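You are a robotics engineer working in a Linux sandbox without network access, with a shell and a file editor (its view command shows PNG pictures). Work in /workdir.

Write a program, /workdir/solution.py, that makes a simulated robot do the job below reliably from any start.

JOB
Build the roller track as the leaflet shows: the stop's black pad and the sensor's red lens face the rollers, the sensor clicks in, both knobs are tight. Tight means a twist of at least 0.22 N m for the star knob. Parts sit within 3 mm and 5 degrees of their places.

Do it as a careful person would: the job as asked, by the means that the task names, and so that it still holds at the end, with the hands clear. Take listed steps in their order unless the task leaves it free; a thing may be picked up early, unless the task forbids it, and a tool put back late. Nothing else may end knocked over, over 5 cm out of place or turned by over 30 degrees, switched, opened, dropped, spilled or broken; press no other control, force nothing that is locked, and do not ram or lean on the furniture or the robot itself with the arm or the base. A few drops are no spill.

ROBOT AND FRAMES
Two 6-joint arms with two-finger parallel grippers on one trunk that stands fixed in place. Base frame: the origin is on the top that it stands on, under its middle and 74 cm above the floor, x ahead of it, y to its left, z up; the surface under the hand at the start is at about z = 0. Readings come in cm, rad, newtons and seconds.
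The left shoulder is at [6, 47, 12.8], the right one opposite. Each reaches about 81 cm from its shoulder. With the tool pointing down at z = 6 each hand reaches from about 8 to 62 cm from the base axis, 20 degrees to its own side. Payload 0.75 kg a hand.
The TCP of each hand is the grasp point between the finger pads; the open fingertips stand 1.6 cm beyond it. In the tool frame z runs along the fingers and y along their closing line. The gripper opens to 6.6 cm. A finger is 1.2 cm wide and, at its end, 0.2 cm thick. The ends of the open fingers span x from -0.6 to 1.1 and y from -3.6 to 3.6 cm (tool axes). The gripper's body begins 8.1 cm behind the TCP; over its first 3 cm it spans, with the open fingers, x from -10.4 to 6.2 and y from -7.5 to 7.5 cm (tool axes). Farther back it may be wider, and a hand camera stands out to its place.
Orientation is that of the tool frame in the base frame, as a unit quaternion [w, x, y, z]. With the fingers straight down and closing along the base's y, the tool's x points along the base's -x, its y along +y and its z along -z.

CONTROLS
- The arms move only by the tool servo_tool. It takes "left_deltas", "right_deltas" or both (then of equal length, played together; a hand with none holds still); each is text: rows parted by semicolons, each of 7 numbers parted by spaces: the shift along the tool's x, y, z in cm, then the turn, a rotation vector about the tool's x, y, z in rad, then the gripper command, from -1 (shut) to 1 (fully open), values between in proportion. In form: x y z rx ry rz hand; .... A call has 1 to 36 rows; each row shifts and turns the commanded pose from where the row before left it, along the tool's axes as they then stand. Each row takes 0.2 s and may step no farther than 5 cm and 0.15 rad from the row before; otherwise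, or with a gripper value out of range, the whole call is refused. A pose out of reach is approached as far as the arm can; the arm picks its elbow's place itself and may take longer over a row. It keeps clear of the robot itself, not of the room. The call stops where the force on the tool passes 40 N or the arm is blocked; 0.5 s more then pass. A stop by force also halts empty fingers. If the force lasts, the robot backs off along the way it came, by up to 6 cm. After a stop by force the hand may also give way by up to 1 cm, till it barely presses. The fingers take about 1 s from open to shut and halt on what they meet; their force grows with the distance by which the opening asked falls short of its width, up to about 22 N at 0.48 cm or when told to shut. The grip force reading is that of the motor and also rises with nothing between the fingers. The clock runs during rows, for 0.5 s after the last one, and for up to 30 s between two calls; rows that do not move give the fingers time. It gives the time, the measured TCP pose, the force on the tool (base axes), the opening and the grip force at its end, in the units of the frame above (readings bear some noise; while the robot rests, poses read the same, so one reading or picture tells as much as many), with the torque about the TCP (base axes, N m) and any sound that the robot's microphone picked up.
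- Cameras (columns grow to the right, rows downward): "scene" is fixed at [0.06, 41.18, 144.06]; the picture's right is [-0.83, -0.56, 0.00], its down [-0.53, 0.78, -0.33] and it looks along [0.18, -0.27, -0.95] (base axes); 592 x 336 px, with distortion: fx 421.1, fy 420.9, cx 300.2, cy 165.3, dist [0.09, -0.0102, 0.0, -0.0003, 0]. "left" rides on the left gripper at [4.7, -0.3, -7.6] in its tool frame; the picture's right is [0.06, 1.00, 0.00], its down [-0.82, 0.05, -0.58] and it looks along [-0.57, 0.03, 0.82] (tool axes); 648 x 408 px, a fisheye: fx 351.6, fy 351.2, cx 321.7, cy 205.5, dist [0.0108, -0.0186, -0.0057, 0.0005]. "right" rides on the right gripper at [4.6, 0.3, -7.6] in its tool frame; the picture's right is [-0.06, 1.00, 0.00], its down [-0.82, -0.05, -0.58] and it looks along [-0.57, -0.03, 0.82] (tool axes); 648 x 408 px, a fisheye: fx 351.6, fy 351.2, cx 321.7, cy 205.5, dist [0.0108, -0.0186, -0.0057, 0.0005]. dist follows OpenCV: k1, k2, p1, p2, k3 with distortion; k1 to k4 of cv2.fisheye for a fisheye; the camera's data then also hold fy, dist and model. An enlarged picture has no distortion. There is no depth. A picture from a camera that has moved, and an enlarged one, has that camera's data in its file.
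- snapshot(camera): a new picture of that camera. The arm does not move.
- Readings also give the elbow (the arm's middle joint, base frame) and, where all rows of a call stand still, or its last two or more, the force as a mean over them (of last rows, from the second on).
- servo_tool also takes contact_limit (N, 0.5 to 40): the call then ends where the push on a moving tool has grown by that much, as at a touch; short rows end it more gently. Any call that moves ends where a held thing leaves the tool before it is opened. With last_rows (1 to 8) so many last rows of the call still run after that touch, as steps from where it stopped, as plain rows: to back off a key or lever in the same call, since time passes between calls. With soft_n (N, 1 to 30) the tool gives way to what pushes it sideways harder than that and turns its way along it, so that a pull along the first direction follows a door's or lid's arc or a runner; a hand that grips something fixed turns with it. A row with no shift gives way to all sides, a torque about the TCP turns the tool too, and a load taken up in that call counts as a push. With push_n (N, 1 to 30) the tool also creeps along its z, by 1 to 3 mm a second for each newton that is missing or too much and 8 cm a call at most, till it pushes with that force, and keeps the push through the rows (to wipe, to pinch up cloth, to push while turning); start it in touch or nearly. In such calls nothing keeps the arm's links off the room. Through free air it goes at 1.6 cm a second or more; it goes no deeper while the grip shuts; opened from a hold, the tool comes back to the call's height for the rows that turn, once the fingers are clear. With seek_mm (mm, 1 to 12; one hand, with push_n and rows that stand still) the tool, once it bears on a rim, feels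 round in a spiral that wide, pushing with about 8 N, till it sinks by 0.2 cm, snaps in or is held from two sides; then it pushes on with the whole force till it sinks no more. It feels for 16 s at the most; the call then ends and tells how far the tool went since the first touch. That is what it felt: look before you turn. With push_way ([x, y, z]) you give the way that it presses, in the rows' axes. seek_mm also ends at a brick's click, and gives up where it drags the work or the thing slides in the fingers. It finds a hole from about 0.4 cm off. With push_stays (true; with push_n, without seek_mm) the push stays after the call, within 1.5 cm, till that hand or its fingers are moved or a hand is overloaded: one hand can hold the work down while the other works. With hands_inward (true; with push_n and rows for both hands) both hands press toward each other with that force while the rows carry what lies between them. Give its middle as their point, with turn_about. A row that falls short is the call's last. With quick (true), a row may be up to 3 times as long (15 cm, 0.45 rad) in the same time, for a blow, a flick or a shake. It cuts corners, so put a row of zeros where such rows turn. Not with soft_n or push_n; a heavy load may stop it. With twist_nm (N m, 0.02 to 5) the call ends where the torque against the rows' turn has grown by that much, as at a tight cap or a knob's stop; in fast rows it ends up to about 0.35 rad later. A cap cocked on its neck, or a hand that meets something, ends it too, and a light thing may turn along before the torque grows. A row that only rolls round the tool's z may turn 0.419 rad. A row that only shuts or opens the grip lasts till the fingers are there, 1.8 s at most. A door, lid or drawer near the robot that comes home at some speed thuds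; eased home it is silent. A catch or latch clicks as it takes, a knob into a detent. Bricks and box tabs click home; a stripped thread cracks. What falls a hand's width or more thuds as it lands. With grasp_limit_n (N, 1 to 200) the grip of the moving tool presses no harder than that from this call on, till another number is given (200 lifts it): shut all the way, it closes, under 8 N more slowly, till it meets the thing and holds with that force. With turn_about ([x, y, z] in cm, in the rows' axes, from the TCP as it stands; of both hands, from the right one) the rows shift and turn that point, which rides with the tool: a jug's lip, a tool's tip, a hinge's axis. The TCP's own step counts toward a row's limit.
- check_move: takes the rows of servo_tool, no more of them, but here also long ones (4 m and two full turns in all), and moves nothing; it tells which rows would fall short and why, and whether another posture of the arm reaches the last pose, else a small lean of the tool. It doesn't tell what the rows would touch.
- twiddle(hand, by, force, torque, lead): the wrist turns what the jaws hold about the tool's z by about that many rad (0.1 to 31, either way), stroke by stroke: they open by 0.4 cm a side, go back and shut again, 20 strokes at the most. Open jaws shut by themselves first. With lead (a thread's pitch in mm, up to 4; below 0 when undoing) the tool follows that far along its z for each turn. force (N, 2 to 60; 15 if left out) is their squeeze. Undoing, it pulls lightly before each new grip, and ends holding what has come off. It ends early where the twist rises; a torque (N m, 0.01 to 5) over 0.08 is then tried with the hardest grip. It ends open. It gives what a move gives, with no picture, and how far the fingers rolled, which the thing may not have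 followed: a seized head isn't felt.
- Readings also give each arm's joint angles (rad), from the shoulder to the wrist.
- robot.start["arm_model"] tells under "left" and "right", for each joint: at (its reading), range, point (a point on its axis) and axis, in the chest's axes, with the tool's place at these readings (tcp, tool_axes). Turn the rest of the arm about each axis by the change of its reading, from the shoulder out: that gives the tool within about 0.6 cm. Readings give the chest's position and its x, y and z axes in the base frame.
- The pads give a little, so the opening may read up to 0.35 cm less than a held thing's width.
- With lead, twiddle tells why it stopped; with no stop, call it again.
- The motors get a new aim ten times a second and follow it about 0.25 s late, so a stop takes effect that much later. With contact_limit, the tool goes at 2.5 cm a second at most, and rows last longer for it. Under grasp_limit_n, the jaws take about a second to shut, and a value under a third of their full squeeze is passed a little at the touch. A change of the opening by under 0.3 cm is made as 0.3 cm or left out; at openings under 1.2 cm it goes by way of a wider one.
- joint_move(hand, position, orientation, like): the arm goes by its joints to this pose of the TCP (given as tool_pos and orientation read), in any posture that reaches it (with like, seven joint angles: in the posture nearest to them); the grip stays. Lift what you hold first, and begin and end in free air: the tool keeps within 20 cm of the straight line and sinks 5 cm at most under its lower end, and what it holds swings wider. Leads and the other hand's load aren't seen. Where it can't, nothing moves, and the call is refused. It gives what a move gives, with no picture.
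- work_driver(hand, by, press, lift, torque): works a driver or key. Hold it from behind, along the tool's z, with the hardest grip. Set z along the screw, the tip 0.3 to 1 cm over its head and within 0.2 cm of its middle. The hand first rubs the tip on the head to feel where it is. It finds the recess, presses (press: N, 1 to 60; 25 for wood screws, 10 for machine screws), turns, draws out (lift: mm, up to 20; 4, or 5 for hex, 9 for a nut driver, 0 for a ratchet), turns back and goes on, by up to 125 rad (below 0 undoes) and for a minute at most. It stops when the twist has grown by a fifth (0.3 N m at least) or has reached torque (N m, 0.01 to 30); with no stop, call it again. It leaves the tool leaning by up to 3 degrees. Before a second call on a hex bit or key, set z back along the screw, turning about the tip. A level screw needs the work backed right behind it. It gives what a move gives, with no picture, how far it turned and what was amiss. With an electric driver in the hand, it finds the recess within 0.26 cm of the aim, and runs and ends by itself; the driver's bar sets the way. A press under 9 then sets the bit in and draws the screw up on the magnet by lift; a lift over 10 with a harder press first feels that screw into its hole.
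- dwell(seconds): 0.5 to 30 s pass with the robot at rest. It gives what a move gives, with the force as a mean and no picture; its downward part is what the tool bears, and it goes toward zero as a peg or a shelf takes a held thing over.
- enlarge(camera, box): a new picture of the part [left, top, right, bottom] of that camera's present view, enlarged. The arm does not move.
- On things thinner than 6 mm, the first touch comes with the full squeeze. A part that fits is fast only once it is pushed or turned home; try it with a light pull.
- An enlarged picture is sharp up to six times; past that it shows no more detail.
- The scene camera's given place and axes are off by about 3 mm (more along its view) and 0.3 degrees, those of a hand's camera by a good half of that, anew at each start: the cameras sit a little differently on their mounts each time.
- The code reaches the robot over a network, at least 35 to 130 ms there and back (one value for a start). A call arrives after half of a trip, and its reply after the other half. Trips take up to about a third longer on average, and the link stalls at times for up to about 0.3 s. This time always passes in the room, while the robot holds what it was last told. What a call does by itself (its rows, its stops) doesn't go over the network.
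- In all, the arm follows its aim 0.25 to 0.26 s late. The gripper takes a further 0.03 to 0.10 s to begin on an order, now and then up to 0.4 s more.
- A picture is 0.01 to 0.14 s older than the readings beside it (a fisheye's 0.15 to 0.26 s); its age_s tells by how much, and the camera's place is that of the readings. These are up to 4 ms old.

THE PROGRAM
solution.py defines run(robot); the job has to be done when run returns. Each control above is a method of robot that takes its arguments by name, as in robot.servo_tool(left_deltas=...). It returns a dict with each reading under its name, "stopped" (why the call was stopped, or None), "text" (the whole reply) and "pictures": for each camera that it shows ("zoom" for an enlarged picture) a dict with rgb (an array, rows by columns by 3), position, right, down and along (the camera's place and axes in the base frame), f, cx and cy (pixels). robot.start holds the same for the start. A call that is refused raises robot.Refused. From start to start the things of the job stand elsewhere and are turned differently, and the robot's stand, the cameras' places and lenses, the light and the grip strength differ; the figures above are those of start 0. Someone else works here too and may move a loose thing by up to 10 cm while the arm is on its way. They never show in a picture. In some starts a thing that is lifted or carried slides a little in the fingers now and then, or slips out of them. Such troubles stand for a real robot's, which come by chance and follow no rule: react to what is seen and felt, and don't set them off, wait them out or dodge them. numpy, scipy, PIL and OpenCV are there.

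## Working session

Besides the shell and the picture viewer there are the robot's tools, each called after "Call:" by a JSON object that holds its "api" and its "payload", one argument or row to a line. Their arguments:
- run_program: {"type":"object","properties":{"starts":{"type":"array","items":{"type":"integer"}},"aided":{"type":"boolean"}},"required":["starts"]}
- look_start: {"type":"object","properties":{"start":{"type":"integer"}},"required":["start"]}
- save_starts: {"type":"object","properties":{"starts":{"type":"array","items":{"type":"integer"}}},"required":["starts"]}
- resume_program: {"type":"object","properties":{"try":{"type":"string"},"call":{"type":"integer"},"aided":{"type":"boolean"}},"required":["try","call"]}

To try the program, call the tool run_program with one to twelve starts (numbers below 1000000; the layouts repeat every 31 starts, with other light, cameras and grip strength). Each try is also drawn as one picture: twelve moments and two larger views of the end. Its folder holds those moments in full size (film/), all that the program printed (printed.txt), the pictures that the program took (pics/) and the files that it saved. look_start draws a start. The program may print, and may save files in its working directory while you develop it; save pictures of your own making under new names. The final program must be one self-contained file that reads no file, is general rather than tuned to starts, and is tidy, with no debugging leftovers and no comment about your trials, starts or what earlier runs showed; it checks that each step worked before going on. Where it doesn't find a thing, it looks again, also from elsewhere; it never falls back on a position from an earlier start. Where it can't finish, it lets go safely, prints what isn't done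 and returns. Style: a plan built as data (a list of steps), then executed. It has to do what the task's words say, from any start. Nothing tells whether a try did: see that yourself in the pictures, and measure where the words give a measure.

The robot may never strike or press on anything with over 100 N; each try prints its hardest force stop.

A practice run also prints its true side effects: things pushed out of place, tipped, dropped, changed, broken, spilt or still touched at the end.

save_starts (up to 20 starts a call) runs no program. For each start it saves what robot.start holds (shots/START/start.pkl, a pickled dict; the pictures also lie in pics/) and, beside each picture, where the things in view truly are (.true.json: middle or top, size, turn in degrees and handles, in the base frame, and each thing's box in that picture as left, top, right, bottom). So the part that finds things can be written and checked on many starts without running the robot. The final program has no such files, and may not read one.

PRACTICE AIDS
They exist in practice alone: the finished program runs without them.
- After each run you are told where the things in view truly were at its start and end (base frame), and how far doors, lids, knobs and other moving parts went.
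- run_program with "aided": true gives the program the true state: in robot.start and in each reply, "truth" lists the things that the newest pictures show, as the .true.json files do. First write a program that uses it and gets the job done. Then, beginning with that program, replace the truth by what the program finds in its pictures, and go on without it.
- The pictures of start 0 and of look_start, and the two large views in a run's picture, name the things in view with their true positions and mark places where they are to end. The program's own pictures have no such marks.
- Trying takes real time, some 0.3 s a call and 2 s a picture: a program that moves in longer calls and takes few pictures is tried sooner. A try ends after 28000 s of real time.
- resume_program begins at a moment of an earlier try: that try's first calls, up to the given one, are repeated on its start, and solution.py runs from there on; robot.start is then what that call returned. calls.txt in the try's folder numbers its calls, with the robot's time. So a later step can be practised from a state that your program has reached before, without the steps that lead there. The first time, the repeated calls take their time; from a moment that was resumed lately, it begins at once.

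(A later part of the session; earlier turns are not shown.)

```bash
cd /workdir && wc -l src/*.py && cat src/f_cell.py
```

```text
   237 src/a_geometry.py
   226 src/b_parts.py
   315 src/c_vision.py
   130 src/d_belief.py
   271 src/e_arm.py
   398 src/f_cell.py
   123 src/g_planner.py
   406 src/h_skills.py
   100 src/z_plan.py
  2206 total
# --------------------------------------------------------------------------------------
# The work cell: looking, finding things, and getting about
# --------------------------------------------------------------------------------------

KIT = [FRAME, CRADLE, CRADLE, *[BRAKE] * 2, *[STEEL] * 4, LEAFLET, BENCH, GUIDE, GUIDE, STOP, SENSOR, KNOB, KNOB]
ANYWHERE = (6, -72), (76, 72)
STRETCHES = {FRAME: ((10, -28), (52, 28)), LEAFLET: ((50, -30), (85, 30)), BENCH: ((62, -95), (100, -50))}
SHAKE = np.diag(np.r_[np.full(3, 0.02), np.full(3, 0.04 * DEG)] ** 2)      # of a camera, from picture to picture
SIGHT = rot_y(-22 * DEG) @ UP       # a line of sight of the hand's camera that the fingers leave free

HEIGHTS = (0, 1.5, 3, 4.5)          # at which a fallen part is looked for

Sighting = collections.namedtuple("Sighting", "score shown match belief")
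Guess = collections.namedtuple("Guess", "place covariance score shown met", defaults=(0, 0, 0))


class Cell:
    def __init__(self, robot):
        self.robot, self.belief, self.resting = robot, Belief(), True
        self.arms = [Arm(name, self.belief, self.call, robot.start) for name in SIDES]
        self.scene = Camera(self.belief, "scene", robot.start["pictures"]["scene"])
        self.things = [Thing(self.belief, kind) for kind in KIT]
        self.frame, self.sounds = self.things[0], ""

    def call(self, name, **arguments):
        try:
            reply = getattr(self.robot, name)(**arguments)
        except self.robot.Refused as refusal:
            raise Setback(f"{name} was refused: {refusal}") from refusal
        DEV.called(self, name, arguments, reply)  #D
        if "left_tool_pos" in reply:
            self.resting = name == "dwell"
            self.sounds += "".join(line for line in reply["text"].splitlines() if line.startswith("heard"))
            for arm in self.arms:
                arm.update(reply)
        return reply

    def other(self, arm):
        return self.arms[1 - self.arms.index(arm)]

    def standing(self, without=()):
        """The things that have been found and are not in a hand."""
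        return [t for t in self.things if t.found and t.base not in self.arms and t not in without]

    def missing(self):
        return [t for t in self.things if t.local is None]

    def obstacles(self, without=()):
        return [(TOP, pose()), (TRUNK, pose())] + [t.body for t in self.standing(without)]

    # Looking

    def picture(self, camera, around=None):
        """A new view from the camera; given points in the room, the part around them, enlarged."""
        if not self.resting:
            self.call("dwell", seconds=0.5)
        if around is None:
            return View(self.call("snapshot", camera=camera.name)["pictures"][camera.name], camera)
        size, pixels = camera.lens.size, camera.lens.project(around)
        half = np.clip(np.ptp(pixels, axis=0) / 2 + 12, size / 12, size / 2)
        middle = np.clip((pixels.max(0) + pixels.min(0)) / 2, half, size - half)
        corners = [int(value) for value in np.r_[middle - half, middle + half]]
        return View(self.call("enlarge", camera=camera.name, box=corners)["pictures"]["zoom"], camera)

    def all_round(self, arm, thing):
        """Views of a thing that is near a hand: from that hand, from above and from the other hand."""
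        around = np.vstack([self.outline([thing]), thing.centre + box((-4, 4), (-4, 4), (-2,))])
        return [self.picture(arm.camera), self.picture(self.scene, around), self.picture(self.other(arm).camera, around)]

    def blockers(self, camera, without=(), own_fingers=True):
        """All that may hide something from the camera."""
        bodies = [t.body for t in self.things if t.found and t not in without and t.kind is not BENCH]
        bodies += [(TRUNK, pose())] + [body for arm in self.arms if arm is not camera.base for body in arm.bodies()]
        return bodies + [(shape, camera.pose @ T) for shape, T in camera.riders if own_fingers]

    def in_sight(self, view, points, without=()):
        return view.shows(points) & ~hidden(points, view.camera.pose[:3, 3], self.blockers(view.camera, without))

    def fit(self, view, things):
        camera = view.camera
        slopes = np.vstack([node.slopes() for node in [camera] + things])
        spread = slopes @ self.belief.covariance @ slopes.T
        spread[:6, :6] += SHAKE
        others = self.blockers(camera, things, own_fingers=False)
        return Fit(view, camera.pose, [t.body for t in things], spread, others, camera.riders), slopes

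    def learn(self, views, things, guesses=3):
        """Corrects the belief by one view after another, leaving out the things that do not fit in each."""
        score, shown, met = 0, [], []
        for view in views:
            fit, slopes = self.fit(view, things)
            score += fit.solve(guesses).score
            shown, met = shown + [fit.shown], met + [fit.shown * fit.match]
            DEV.fitted(self, view.camera, things, fit, "w" * (guesses > 3))  #D
            seen = [t for t, match, length in zip(things, fit.match, fit.shown) if length > 5 and match >= 0.5]
            if 0 < len(seen) < (fit.shown > 5).sum():
                fit, slopes = self.fit(view, seen)
                fit.solve(8)
            if seen:
                self.belief.absorb(fit, slopes)
        return Sighting(score, np.sum(shown, axis=0), np.sum(met, axis=0) / np.sum(shown, axis=0), self.belief.save())

    def measure(self, views, things, strays=()):
        """Learns from the things that the views show. Returns those, and those that are clearly gone.

        `strays` pairs things with how far they may have been moved; that is believed only where it
        fits all the views together clearly better.
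        """
        before, best = self.belief.save(), self.learn(views, things)
        for thing, spread in strays:
            k = things.index(thing)
            for order in [views, views[::-1]][:len(views)]:
                if best.match[k] < 0.8 and best.shown[k] > 20:
                    self.belief.restore(before)
                    thing.loosen(spread)
                    wide = self.learn(order, things, 8)
                    DEV.log("stray?", thing.kind.name, "%.2f -> %.2f, %.1f -> %.1f" % (best.match[k], wide.match[k], best.score, wide.score))  #D
                    if wide.match[k] > max(best.match[k] + 0.08, 0.65) and wide.score > best.score + 10 + 0.06 * best.shown[k]:
                        DEV.log("STRAY", thing.kind.name, "%.2f -> %.2f, %.1f -> %.1f" % (best.match[k], wide.match[k], best.score, wide.score))  #D
                        best = wide
        self.belief.restore(best.belief)
        return ([t for t, match, shown in zip(things, best.match, best.shown) if shown > 5 and match >= 0.5],
                [t for t, match, shown in zip(things, best.match, best.shown) if shown > 40 and match < 0.3])

    def sort_out(self, view, thing):
        """Settles which way round a thing lies, and returns the fit of that way."""
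        fits = []
        for mix_up in [pose()] + thing.kind.mix_ups:
            fit, _ = self.fit(view, [thing])
            fit.start[1], fit.root = fit.start[1] @ mix_up, block_diag(np.eye(6), adjoint(inverse(mix_up))) @ fit.root
            fits.append((fit.solve(), mix_up))
        fit, mix_up = max(fits, key=lambda pair: pair[0].score)
        if len(fits) > 1: DEV.log("sort", thing.kind.name, ["%.1f/%.2f" % (f.score, f.match[0]) for f, _ in fits])  #D
        thing.turn(mix_up)
        return fit

    def track(self):
        """The frame, and those of the parts on it whose edges tell well where it is."""
        return [self.frame] + [t for t in self.things if t.fitted and t.kind in (STOP, GUIDE)]

    def outline(self, things):
        return np.vstack([apply(t.pose, t.kind.skin) for t in things])

    # Finding

    def bench_colour(self, view):
        points = box(range(8, 70, 3), range(-60, 61, 3), (0,))
        points = points[self.in_sight(view, points)]
        return np.median(view.colours(view.project(points)), axis=0) if len(points) else np.full(3, 100.0)

    def roller_sort(self, view, roller):
        """Tells by its brightness which sort a roller is; None if too little of it shows."""
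        core = apply(roller.pose, roller.kind.core)
        core = core[self.in_sight(view, core, [roller])]
        if len(core) < 10:
            return None
        shade = (np.median(view.colours(view.project(core))[:, 1]) + 10) / (self.bench_colour(view)[1] + 10)
        DEV.log("shade %.2f" % shade)  #D
        return STEEL if shade > 0.62 else BRAKE

    def sweep(self, view, kind, stretch, rests, heights, count):
        """Yields promising poses of a thing of the kind, each with the doubt about it."""
        placings = [flat(0, 0, yaw * DEG, height) @ rest for rest in rests for height in heights for yaw in kind.yaws]
        fallen, degrees = len(heights) > 1, min(40 / kind.shape.radius, 12)
        for merit, place in Sweep(view, *stretch, self.blockers(view.camera)).best(kind, placings, count):
            DEV.log("sweep", view.camera.name, kind.name, "%.2f" % merit, place[:3, 3])  #D
            if merit > (0.38 if kind.tint else 0.2):
                yield place, on_bench(0.8, degrees) + fallen * np.r_[0, 0, 0.8, np.full(2, max(degrees, 6) * DEG), 0]

    def candidates(self, view, kind, stretch, fallen):
        """Yields places where a thing of the kind may be: a pose, the doubt about it, and the base it is given on."""
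        if kind in ROLLERS:
            for cradle, bed in itertools.product([t for t in self.standing() if t.kind is CRADLE], CRADLE_BEDS):
                yield bed, np.r_[0.08, 0.3, 0.03, 0.003, 0, 0.008], cradle
        if fallen or kind not in ROLLERS:
            ways = (kind.rests, HEIGHTS) if fallen else (kind.rests[:1], HEIGHTS[:1])
            for place, spread in self.sweep(view, kind, stretch or STRETCHES.get(kind, ANYWHERE), *ways, 4 + 2 * fallen):
                yield place, spread, None

    def seek(self, view, things, stretch=None, eager=False):
        """Looks in a view for things whose places are unknown, and makes sure of each in an enlarged picture.

        An eager look asks for less, and allows for parts that have fallen.
        """
        zoom = None
        for kind in dict.fromkeys(t.kind for t in things):
            wanted = [t for t in things if t.kind is kind and not t.found]
            for place, spread, base in self.candidates(view, kind, stretch, eager and bool(kind.grasps)) if wanted else ():
                thing, others = wanted[0], self.obstacles()
                thing.put(place, spread, base)
                if kind.tint:
                    outline = self.outline([base or thing])
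                    shown = self.in_sight(view, outline, [base, thing] + [t for t in self.things if base and t.base is base])
                    if (distance(apply(thing.pose, kind.core), others).min() < -0.5 * eager or shown.mean() < 0.55 - 0.2 * eager
                            or kind in ROLLERS and self.roller_sort(view, thing) is not kind):
                        thing.lose()
                        continue
                    if not (zoom and zoom.shows(outline, 12).all()):
                        zoom = self.picture(view.camera, outline)
                fit = self.sort_out(zoom if kind.tint else view, thing)
                if (fit.match[0] > 0.72 - 0.1 * eager and fit.shown[0] > 12 and self.measure([fit.view], [thing])[0]
                        and (eager or not kind.tint or distance(apply(thing.pose, kind.core), others).min() > -0.2)):
                    wanted.remove(thing)
                    if not wanted:
                        break
                else:
                    DEV.fitted(self, view.camera, [thing], fit, "no")  #D
                    thing.lose()

    def vantages(self, targets):
        """Yields the scene camera, then each hand's camera over one target after another, and the scene camera again."""
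        for arm in self.arms:
            self.park(arm)
        yield self.scene
        for x, y in targets:
            for arm in self.arms:
                self.park(self.other(arm))
                self.view_from(arm, np.array([x, y * arm.side, 0]), 44, pitch=-10)
                yield from (arm.camera, self.scene)

    def search(self, things, targets=((32, 31), (50, 32), (52, 8), (32, 48), (30, 5))):
        """Looks from one place after another till the things are found; the second time round it asks for less."""
        for eager in (False, True):
            for camera in self.vantages(targets):
                sought = [t for t in things if not t.found]
                self.seek(self.picture(camera), sought, eager=eager)
                for glimpsed in [t for t in sought if eager and t.found and t.kind.grasps]:
                    self.look_around(glimpsed, glimpsed.centre)
                if all(t.found for t in things):
                    return
        DEV.log("NOT FOUND", [t.kind.name for t in things if not t.found])  #D

    # Getting about

    def clearance(self, arm, tools, gap, without=(), loaded=True, far=8.5):
        """How much room the arm, the hand and what it holds have at each of the poses."""
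        tools, (points, radii) = np.array(tools), hand_balls(gap)
        if arm.held and loaded:
            points = np.vstack([points, apply(arm.held.local, arm.held.kind.skin)])
        radii = np.r_[radii, np.zeros(len(points) - len(radii)), np.full(6, 6.0)]
        bodies = self.obstacles(without) + (self.other(arm).bodies() if loaded else [])
        return (distance(np.hstack([apply(tools, points), arm.balls(tools)]), bodies, far) - radii).min(axis=1)

    def travel(self, arm, goal):
        """Takes the hand to a pose by the lowest way that keeps clear of everything."""
        if not np.isfinite(arm.strain(goal)):
            raise Setback(f"the {arm.name} hand cannot get there")
        if not arm.aim_known:
            arm.take_aim()
        routes = []
        for height, stretch in ((0, 0), (8, 59), (12, 59), (16, 58), (20, 56), (12, 53), (24, 52), (24, 45), (30, 50)):
            vias = [arm.within_reach(raised(T, max(height - T[2, 3], 0)), stretch) for T in (arm.pose, goal) if height]
            vias = [forward(arm.side, np.clip(arm.joints(T), LOWEST + arm.offsets, HIGHEST + arm.offsets)) for T in vias]
            stations = [arm.pose] + [T @ nudge(arm.bend) for T in vias] + [goal]
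            legs = [arm.leg(a, b) for a, b in zip(stations, stations[1:]) if np.abs(a - b).max() > 1e-3 or b is goal]
            tools = np.array([forward(arm.side, q) for q in np.vstack(legs)]) @ nudge(arm.bend)
            room, tips = self.clearance(arm, tools, arm.opening or arm.gap), apply(tools, box((-8, 8), (0,), (0,)))
            gone = np.r_[0, np.cumsum(np.linalg.norm(np.diff(tips, axis=0), axis=2).max(axis=1))]
            needed = np.minimum(np.minimum(room[0] + 0.2 * gone, room[-1] + 0.2 * (gone[-1] - gone)) - 0.15, 2)
            least = np.minimum(np.minimum(room[0] + 0.02 * gone, room[-1] + 0.02 * (gone[-1] - gone)) - 0.15, 0.5)
            routes.append(((room - least).min() >= 0, (room - needed).min(), legs))
            if routes[-1][1] >= 0:
                break
        passable, _, legs = max(routes, key=lambda route: route[:2])
        DEV.log("travel", arm.name, goal[:3, 3], "routes", np.array([r[1] for r in routes]), "%.2f %.2f" % (room[0], room[-1]))  #D
        if not passable:
            raise Setback(f"the {arm.name} hand has no clear way")
        arm.swing(legs)

    def hover(self, arm, tool, back=0.0, up=0.0):
        """Takes the hand about so far back from a pose and so far above it. Tells whether there was room."""
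        for share in (1, 0.8, 1.3, 0.6, 1.7, 0.4, 0.2):
            goal = arm.within_reach(raised(tool @ pose((0, 0, -back * share)), up * share))
            if np.isfinite(arm.strain(goal)) and self.clearance(arm, [goal], arm.opening or arm.gap)[0] > 0.4:
                self.travel(arm, goal)
                return True
        return False

    def view_from(self, arm, target, away, yaw=0, pitch=0):
        """Brings the hand's camera about so far from a point, facing it, and tells whether there was room.

        Its yaw counts from straight outward.
        """
        outward = np.arctan2(*(target - shoulder(arm.side))[1::-1])
        choices = np.array(list(itertools.product(range(-120, 121, 20), range(-20, 41, 10), (1, 0.8, 1.25))))
        tools = []
        for aside, tilt, scale in choices:
            R = rot_z(outward + aside * DEG) @ rot_y(-tilt * DEG) @ DOWN
            tools.append(pose(target - R @ (away * scale * SIGHT + arm.camera.local[:3, 3]), R))
        costs = 0.2 * arm.strain(np.array(tools)) + (((choices - (yaw, pitch, 1)) / (40, 15, 0.15)) ** 2).sum(1)
        for k in np.argsort(costs)[:min(np.isfinite(costs).sum(), 60)]:
            if self.clearance(arm, [tools[k]], WIDE)[0] > 2:
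                self.travel(arm, tools[k])
                return True
        return False

    def park(self, arm):
        """Takes the hand out of the way, with its camera facing the middle of the bench."""
        place = pose((33, 45 * arm.side, 22), rot_z(-arm.side * 92 * DEG) @ rot_y(-10 * DEG) @ DOWN)
        if np.abs(arm.joints(place) - arm.q).max() > 0.15:
            self.travel(arm, place)

    def find_frame(self):
        if not self.frame.found:
            self.search([self.frame], ((30, 0), (26, 6), (34, -6)))
        if not self.frame.found:
            raise Setback("the frame is not to be seen")

    def survey(self):
        """Finds the frame, learns the arms' errors by looking at it from several sides, and finds the rest."""
        self.find_frame()
        for arm in self.arms:
            for away, yaw, pitch in ((38, 0, -10), (28, 70, 0), (28, -70, 0), (24, 0, 10)):
                self.view_from(arm, self.frame.centre, away, yaw, pitch)
                view = self.picture(arm.camera)
                if yaw > 0:
                    self.sort_out(view, self.frame)
                self.measure([view], [self.frame])
            self.park(arm)
        self.measure([self.picture(self.scene, self.outline([self.frame]))], [self.frame])
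        self.search(self.missing())

    def miss(self, thing):
        """Notes that a thing is no longer where it was."""
        for lost in [t for t in self.things if t.found and t.base is thing and thing is not self.frame] + [thing]:
            lost.last, lost.turned = lost.centre, 0.0
            lost.lose()

    def weigh(self, view, thing, guess):
        """A guess at a thing's pose, corrected by one more view."""
        thing.put(guess.place, np.zeros(6))
        self.belief.fade(thing.span, 1, guess.covariance)
        fit = self.fit(view, [thing])[0].solve()
        thing.lose()
        return Guess(fit.poses[1], fit.covariance[6:, 6:], guess.score + fit.score,
                     guess.shown + fit.shown[0], guess.met + fit.shown[0] * fit.match[0])

    def guess(self, view, thing, place, spread):
        """Guesses at a thing's pose: one for each way round that it may lie at a place."""
        for mix_up in [pose()] + thing.kind.mix_ups:
            thing.put(place @ mix_up, spread)
            yield self.weigh(view, thing, Guess(thing.pose, self.belief.covariance[thing.span, thing.span].copy()))

    def examine(self, arm, thing):
        """Settles how a part lies that has been glimpsed, by weighing all that it could be from three sides."""
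        kind, glimpse, centre, guesses, views = thing.kind, thing.pose, thing.centre, [], 0
        around, stretch = np.vstack([self.outline([thing]), centre + box(*[(-3, 3)] * 3)]), (centre[:2] - 4, centre[:2] + 4)
        thing.lose()
        for yaw, pitch in ((0, -10), (70, 20), (-70, 20), (0, 35), (120, 10), (-120, 10)):
            if views == 3 or not self.view_from(arm, centre, 20 + kind.shape.radius, yaw, pitch):
                continue
            view = self.picture(arm.camera, around)
            if self.in_sight(view, apply(glimpse, kind.skin)).mean() < 0.4:
                continue
            places = [] if guesses else [(glimpse, on_bench(0.3, 2))] + [
                found for rest in kind.rests for found in self.sweep(view, kind, stretch, [rest], HEIGHTS, 1)]
            guesses = [self.weigh(view, thing, guess) for guess in guesses]
            guesses += [guess for found in places for guess in self.guess(view, thing, *found)]
            guesses, views = sorted(guesses, key=lambda guess: -guess.score)[:12], views + 1
            DEV.guessed(self, view, thing, guesses)  #D
        for guess in guesses if views > 1 else ():
            if guess.met > 0.65 * guess.shown and self.believe(thing, guess.place):
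                return

    def believe(self, thing, place):
        """Takes a part to lie at a place, if it touches something there and is not inside it. Tells whether it does."""
        kind, others = thing.kind, self.obstacles()
        room, inner = (distance(apply(place, points), others).min() for points in (kind.shape.at, kind.core))
        if abs(room) > 0.6 or inner < -0.3:
            return False
        thing.put(place, on_bench(0.3, 2) + np.r_[0, 0, 0.2, 0.015, 0.015, 0])
        thing.fallen = [max(kind.rests, key=lambda rest: rest[2, :3] @ place[2, :3])]
        level = thing.level(thing.fallen[0])
        alone = distance(apply(level, kind.shape.at), others[1:]).min() > 0
        if np.abs(apply(level, kind.skin) - self.outline([thing])).max() < (0.75 if alone else 0.45):
            thing.put(level, on_bench(0.3, 2))
        return True

    def look_around(self, thing, place):
        """Looks for a thing near a place, from one side after another."""
        for arm in sorted(self.arms, key=lambda a: np.linalg.norm(shoulder(a.side) - place)):
            self.park(self.other(arm))
            arm.set_opening(0 if arm.held else WIDE)
            for away, yaw, pitch in ((32, 0, -10), (26, 70, 10), (26, -70, 10)):
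                if not thing.found and self.view_from(arm, place * (1, 1, 0), away, yaw, pitch):
                    self.seek(self.picture(arm.camera), [thing], (place[:2] - 18, place[:2] + 18), eager=True)
                if thing.found and thing.kind.grasps:
                    self.examine(arm, thing)
                if thing.found:
                    return

    def look_for_lost(self):
        """Looks for what has got lost: first near where it was last, then everywhere."""
        for thing in [t for t in self.things if t.last is not None]:
            self.look_around(thing, thing.last)
            if not thing.found:
                self.search([thing])
            thing.last = None
```

```bash
cd /workdir && cat src/c_vision.py
```

```text
# --------------------------------------------------------------------------------------
# Pictures, and fitting shapes to the edges in them
# --------------------------------------------------------------------------------------

# The mix of red, green and blue in which a surface is brighter than what is around it.
FEATURES = {"top": (1.0, 0, 0), "wood": (1.0, 0, -0.7), "yellow": (0.5, 0.5, -1.0),
            "red": (1.0, -1.0, 0), "blue": (-0.5, -1.0, 1.5), "dark": (-0.3, -0.7, 0), "black": (0.6, -1.4, 0),
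            "paper": (0.5, 0.3, 0.2), "bench": (-1.5, 1.5, 0), "any": (0, 0, 0)}


class View:
    """A picture with the camera that took it, which must not have moved since."""

    def __init__(self, picture, camera):
        self.camera, self.rgb = camera, np.asarray(picture["rgb"])[..., :3]
        self.focus = np.array([picture["f"], picture.get("fy", picture["f"])])
        self.centre = np.array([picture["cx"], picture["cy"]], float)
        self.fisheye = picture.get("model") == "fisheye"
        self.dist = list(picture.get("dist", np.zeros(5)))
        self.size = np.array(self.rgb.shape[1::-1])
        self.image = cv2.GaussianBlur(self.rgb.astype(np.float32), (0, 0), 0.7)

    def pixels(self, X):
        """Where points given in the camera's axes show in the picture."""
        k = self.dist
        if self.fisheye:
            r = np.hypot(X[..., 0], X[..., 1]) + 1e-9
            t = np.minimum(np.arctan2(r, X[..., 2]), 1.2)
            t2 = t * t
            u = X[..., :2] * (t * (1 + t2 * (k[0] + t2 * (k[1] + t2 * (k[2] + t2 * k[3])))) / r)[..., None]
        else:
            u = X[..., :2] / np.maximum(X[..., 2:], 1e-3)
            r2 = np.minimum((u * u).sum(-1, keepdims=True), 3.0)
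            u = u * (1 + r2 * (k[0] + r2 * k[1]))
        return u * self.focus + self.centre

    def inside(self, pixels, margin=3):
        return ((pixels > margin) & (pixels < self.size - 1 - margin)).all(axis=-1)

    def project(self, points):
        """Where points in the room show in the picture."""
        return self.pixels(apply(inverse(self.camera.pose), points))

    def shows(self, points, margin=3):
        return (apply(inverse(self.camera.pose), points)[:, 2] > 1) & self.inside(self.project(points), margin)

    def slopes(self, blur):
        """How the colours change along the columns and the rows, per width of the blur."""
        soft = cv2.GaussianBlur(self.image, (0, 0), 0.55 * blur)
        return [cv2.Sobel(soft, cv2.CV_32F, *d, borderType=cv2.BORDER_REPLICATE) * (blur / 8) for d in ((1, 0), (0, 1))]

    def colours(self, pixels):
        shape = pixels.shape[:-1]
        grid = pixels.astype(np.float32).reshape(shape[0], -1, 2)
        found = cv2.remap(self.image, grid[..., 0], grid[..., 1], cv2.INTER_LINEAR, borderMode=cv2.BORDER_REPLICATE)
        return found.reshape(shape + (3,))


class Edges:
    """The edge points of a shape that show in a view, and the way across each of them."""

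    def __init__(self, view, shape, in_camera, blockers, up, cropped=True):
        eye = inverse(in_camera)[:3, 3]
        sight = unit(eye - shape.at)
        see_a, see_b = (shape.a * sight).sum(1), (shape.b * sight).sum(1)
        rank_a = np.where(see_a > 0.08, shape.a @ up, -9)
        rank_b = np.where(see_b > 0.08, shape.b @ up, -9)
        outline = (see_a > 0) != (see_b > 0)
        first = np.where(outline, see_a > 0, rank_a > rank_b)[:, None]
        face, other = np.where(first, shape.a, shape.b), np.where(first, shape.b, shape.a)
        level = face @ up > 0.9
        keep = outline | (shape.sharp & level & (np.minimum(see_a, see_b) > 0))
        keep &= (shape.looks != "top") | level
        for looks in ("dark", "black"):
            dark = np.flatnonzero(keep & (shape.looks == looks))
            behind = shape.at[dark] + 0.03 * unit(shape.a + shape.b)[dark] - 6 * sight[dark]
            keep[dark] = outline[dark] & ~shape.blocks(behind, eye, looks)
        X = apply(in_camera, shape.at)
        keep &= (X[:, 2] > 0.3 * np.linalg.norm(X, axis=1)) & (view.inside(view.pixels(X)) | (not cropped))
        index = np.flatnonzero(keep)
        index = index[~shape.blocks(shape.at[index], eye)]
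        index = index[~hidden(X[index], np.zeros(3), blockers)]
        looks = np.where(~outline & np.isin(shape.looks, ("yellow", "red", "blue")), "any", shape.looks)
        self.view, self.at, self.looks = view, shape.at[index], looks[index]
        X, R = X[index], in_camera[:3, :3]
        self.pixels = view.pixels(X)
        step = view.pixels(X + 0.01 * shape.along[index] @ R.T) - self.pixels
        self.across = unit(step[:, ::-1] * [1, -1])
        inward = np.where(shape.sharp[index, None], np.cross(face[index], shape.along[index]), -face[index])
        inward *= np.where(shape.sharp[index], -np.sign((inward * other[index]).sum(1)), 1)[:, None]
        side = ((view.pixels(X + 0.01 * inward @ R.T) - self.pixels) * self.across).sum(1)
        self.across *= (np.sign(side) * np.where(shape.hole[index], -1, 1))[:, None]
        self.share = np.minimum(np.linalg.norm(step, axis=1) * 100 * shape.length[index] / 5, 1.5)
        self.play = np.hypot(1.2, 0.025 * view.focus[0] / np.linalg.norm(X, axis=1))      # pixels that it may be off
        self.mix = np.array([FEATURES[name] for name in self.looks]).reshape(-1, 3)

    def __len__(self):
        return len(self.at)

    def contrast(self, change):
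        """How well changes of colour across the edges suit their looks."""
        signed = (change * self.mix[:, None]).sum(-1)
        return np.where((self.looks == "any")[:, None], np.linalg.norm(change, axis=-1) * 0.6, signed)

    def search(self, reach):
        """For each point the nearest clear edge: how far across it lies, and its strength."""
        steps = np.arange(-reach - 2, reach + 2.1, 0.5)
        line = self.view.colours(self.pixels[:, None] + steps[:, None] * self.across[:, None])
        strength = self.contrast((line[:, 4:] - line[:, :-4]) / 2)
        middle, places = strength[:, 1:-1], steps[3:-3]
        peak = (middle >= strength[:, :-2]) & (middle > strength[:, 2:]) & (middle > 2.5)
        merit = np.where(peak, np.sqrt(np.abs(middle)) * np.exp(-0.5 * (places / reach) ** 2), 0)
        best, each = merit.argmax(1), np.arange(len(self))
        a, b, c = (strength[each, best + k] for k in range(3))
        offset = places[best] + 0.25 * (a - c) / np.minimum(a - 2 * b + c, -1e-6)
        found = merit[each, best] > 0
        return np.where(found, offset, 0), np.where(found, b, 0)


class Fit:
    """Brings the bodies' edges onto those in a view, by moving the bodies and the camera.

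    A body is a shape with its pose in the room. The covariance is that of the camera's pose and
    of each body's, all in their own axes. `others` stand still and `riders` move with the camera;
    both only hide what lies behind them.
    """

    def __init__(self, view, camera, bodies, covariance, others=(), riders=()):
        self.view, self.others, self.riders = view, list(others), list(riders)
        self.shapes = [shape for shape, _ in bodies]
        self.start = [camera] + [place for _, place in bodies]
        sizes, ways = np.linalg.eigh(covariance)
        self.root = (ways * np.sqrt(np.abs(sizes)))[:, sizes > 1e-10]
        self.x = np.zeros(self.root.shape[1])
        self.information = np.eye(len(self.x))

    @property
    def poses(self):
        """The camera's pose, then the bodies'."""
        steps = (self.root @ self.x).reshape(-1, 6)
        return [T @ nudge(step) for T, step in zip(self.start, steps)]

    @property
    def covariance(self):
        return self.root @ np.linalg.solve(self.information, self.root.T)

    def edges(self):
        """Yields each body's edges, and how their pixels move with the unknowns."""
        camera, *places = self.poses
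        seen = [(shape, inverse(camera) @ T) for shape, T in list(zip(self.shapes, places)) + self.others] + self.riders
        for k, (shape, T) in enumerate(seen[:len(places)]):
            edges = Edges(self.view, shape, T, seen[:k] + seen[k + 1:], places[k][2, :3])
            if len(edges):
                X = apply(T, edges.at)
                slope = np.stack([(self.view.pixels(X + d) - edges.pixels) * 1e3 for d in np.eye(3) * 1e-3], -1)
                own = slope @ T[:3, :3]
                J = np.dstack([own, np.cross(edges.at[:, None], own)]) @ self.root[6 * k + 6:6 * k + 12]
                yield k, edges, J - np.dstack([slope, np.cross(X[:, None], slope)]) @ self.root[:6]

    def refine(self, reaches):
        for reach in reaches:
            rows = [(np.einsum("ni,nij->nj", e.across, J), *e.search(reach), e.share) for _, e, J in self.edges()]
            if not rows:
                break
            J, offset, strength, share = map(np.concatenate, zip(*rows))
            base = 0.5 * share * np.minimum(strength / 10, 1)
            step = np.zeros(len(self.x))
            for width in np.geomspace(reach, max(0.8, reach / 5), 5):
                weight = base / (1 + ((offset - J @ step) / width) ** 2) ** 2
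                self.information = (J.T * weight) @ J + np.eye(len(step))
                step = np.linalg.solve(self.information, J.T @ (weight * offset) - self.x)
            self.x = self.x + step
        return self.rate()

    def rate(self):
        """Notes for each body how much edge should show, and what share of it does."""
        self.shown, met = np.full(len(self.shapes), 1e-6), np.zeros(len(self.shapes))
        for k, edges, _ in self.edges():
            offset, strength = edges.search(3)
            self.shown[k] += edges.share.sum()
            met[k] += edges.share @ (np.minimum(strength / 5, 1) * np.exp(-0.5 * (offset / edges.play) ** 2))
        self.match = met / self.shown
        self.score = met.sum() - 0.4 * self.shown.sum() - 0.5 * self.x @ self.x
        return self

    def guesses(self, count):
        """The most promising values of the unknowns, from a grid over their main effects."""
        view, parts = self.view, [(e, J) for _, e, J in self.edges()]
        if not parts:
            return []
        pixels, across, mix, share = (np.concatenate([getattr(e, n) for e, _ in parts])
                                      for n in ("pixels", "across", "mix", "share"))
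        J = np.concatenate([J for _, J in parts])
        pick = np.searchsorted(np.cumsum(share), (np.arange(160) + 0.5) / 160 * share.sum())
        pixels, across, mix, J = pixels[pick], across[pick], mix[pick], J[pick]
        _, sizes, ways = np.linalg.svd(J.reshape(-1, J.shape[2]) / np.sqrt(len(J)), full_matrices=False)
        sizes, ways, pitch = sizes[:4], ways[:4], 2.5
        while np.prod(2 * (3 * sizes // pitch) + 1) > 30000:
            pitch *= 1.1
        axes = [np.arange(-n, n + 1) * pitch / (s + 1e-9) for s in sizes for n in [3 * s // pitch]]
        grid = np.stack(np.meshgrid(*axes), -1).reshape(-1, len(sizes))
        grid = grid[(grid ** 2).sum(1) < 13] @ ways
        slopes = view.slopes(pitch)
        merit = -0.5 * (grid ** 2).sum(1)
        for p, n, m, j in zip(pixels, across, mix, J):
            at = p + grid @ j.T
            col, row = np.clip(at + 0.5, 0, view.size - 1).astype(int).T
            value = edge_strength([s[row, col] for s in slopes], n, m)
            merit += np.where(view.inside(at), np.clip(value / 25, -0.3, 1), 0.15)
        best = []
        while len(best) < count and merit.max() > -np.inf:
            best.append(grid[merit.argmax()])
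            merit[np.linalg.norm((grid - best[-1]) @ ways.T * sizes, axis=1) < 2.2 * pitch] = -np.inf
        return [self.x + step for step in best if np.linalg.norm(step @ ways.T * sizes) > 2]

    def solve(self, count=3):
        tries = []
        for x in [self.x] + self.guesses(count):
            self.x = x
            tries.append((self.refine((7, 5, 3)).score, self.x))
        self.x = max(tries, key=lambda t: t[0])[1]
        return self.refine((4, 2.5, 2.5))


def edge_strength(slopes, across, mix):
    """How clearly the slopes of colour show an edge with that way across it and that mix."""
    change, aside = (slopes[0] * a + slopes[1] * b for a, b in (across, (across[1], -across[0])))
    if np.any(mix):
        return change @ mix - 0.7 * np.abs(aside @ mix)
    return 0.4 * (np.linalg.norm(change, axis=-1) - np.linalg.norm(aside, axis=-1))


def likeness(colours, bench, tint):
    """How well colours suit a tint, from 0 to 1."""
    ratio = np.log((colours + 10) / (bench + 10))
    hue = np.hypot(ratio[..., 0] - ratio[..., 1] - tint[0], ratio[..., 2] - ratio[..., 1] - tint[1])
    return np.exp(-0.5 * (hue / (0.05 + 0.35 * np.hypot(*tint[:2]))) ** 2 - 0.5 * ((ratio[..., 1] - tint[2]) / 0.55) ** 2)


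class Sweep:
    """Searches a stretch of the bench, in one view, for the edges and the colour of a kind."""

    def __init__(self, view, low, high, blockers):
        self.view, self.in_room, self.eye, self.blockers = view, inverse(view.camera.pose), view.camera.pose[:3, 3], blockers
        self.low, self.high = np.array(low, float), np.array(high, float)
        points = box(*np.linspace(low, high, 30).T, (0,))
        weights = (view.shows(points) + 1e-6) / np.linalg.norm(points - self.eye, axis=1) ** 3
        self.middle = np.average(points, axis=0, weights=weights)      # of what the picture shows of the stretch

    def layer(self, height, pitch, pad):
        """The pixels of a level grid, and which of them are in view."""
        xs, ys = (np.arange(a - pad * pitch, b + (pad + 0.5) * pitch, pitch) for a, b in zip(self.low, self.high))
        points = np.stack(np.meshgrid(xs, ys, [height], indexing="ij"), -1)[:, :, 0]
        X = apply(self.in_room, points)
        pixels, coarse = self.view.pixels(X).astype(np.float32), points[1::3, 1::3]
        covered = hidden(coarse.reshape(-1, 3), self.eye, self.blockers).reshape(coarse.shape[:2])
        covered = cv2.resize(covered.astype(np.uint8), (len(ys), len(xs)), interpolation=cv2.INTER_NEAREST)
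        return pixels, self.view.inside(pixels) & (X[..., 2] > 1) & (covered == 0)

    def samples(self, kind, placing):
        """The points by which a placing is rated, with what is looked for there and its weight."""
        edges = Edges(self.view, kind.shape, self.in_room @ shifted(placing, self.middle), [], placing[2, :3], cropped=False)
        pick = np.searchsorted(np.cumsum(edges.share), (np.arange(80) + 0.5) / 80 * edges.share.sum()) if len(edges) else []
        points = apply(placing, edges.at)
        x, y = (((self.view.pixels(apply(self.in_room, points + self.middle + d)) - edges.pixels) * edges.across).sum(1)
                for d in np.eye(3)[:2] * 0.01)
        for k in pick:
            yield points[k], (edges.looks[k], round(np.arctan2(y[k], x[k]) * 8 / np.pi) % 16 * np.pi / 8), 0.65 / 80
        for point in apply(placing, kind.core) if kind.tint else ():
            yield point, None, 0.35 / len(kind.core)

    def best(self, kind, placings, count):
        """The best poses, each with its merit, from shifting the placings over the stretch."""
        pitch = 0.3 if kind.shape.radius < 5 else 0.5
        pad = int((np.linalg.norm(kind.shape.at, axis=1).max() + 3) / pitch)
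        slopes = self.view.slopes(max(1.0, pitch * self.view.focus[0] / np.linalg.norm(self.middle - self.eye)))
        layer = functools.cache(lambda height: self.layer(height, pitch, pad))
        pixels, shown = layer(0)
        if shown.sum() < 100:
            return []
        bench = np.median(self.view.colours(pixels)[shown], axis=0)

        @functools.cache
        def texture(height):
            pixels = layer(height)[0]
            return [cv2.remap(s, pixels, None, cv2.INTER_LINEAR) for s in slopes], np.gradient(pixels, axis=(0, 1))

        @functools.cache
        def rating(height, sought):
            pixels, shown = layer(height)
            if sought is None:
                value = likeness(self.view.colours(pixels), bench, kind.tint)
            else:
                (looks, way), (local, (by_x, by_y)) = sought, texture(height)
                along = unit(float(np.sin(way)) * by_x - float(np.cos(way)) * by_y)
                value = edge_strength(local, (along[..., 1:], -along[..., :1]), np.float32(FEATURES[looks]))
                value = np.maximum(value / (np.abs(value) + 4), -0.2)
            return (100 * np.where(shown, value, 0.15)).astype(np.int8)

        rows, cols = np.subtract(shown.shape, 2 * pad)
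        top, choice = np.full((rows, cols), -1, np.float32), np.zeros((rows, cols), int)
        for k, placing in enumerate(placings):
            total = np.zeros_like(top)
            for (x, y, z), sought, weight in self.samples(kind, placing):
                i, j = pad + round(x / pitch), pad + round(y / pitch)
                total += rating(round(z / 0.6) * 0.6, sought)[i:i + rows, j:j + cols] * np.float32(weight / 100)
            choice[total > top], top = k, np.maximum(top, total)
        found = []
        for _ in range(count):
            i, j = np.unravel_index(top.argmax(), top.shape)
            found.append((top[i, j], shifted(placings[choice[i, j]], np.r_[self.low + pitch * np.array([i, j]), 0])))
            cv2.circle(top, (int(j), int(i)), int((2 + kind.shape.radius / 4) / pitch), -1.0, -1)
        return found
```

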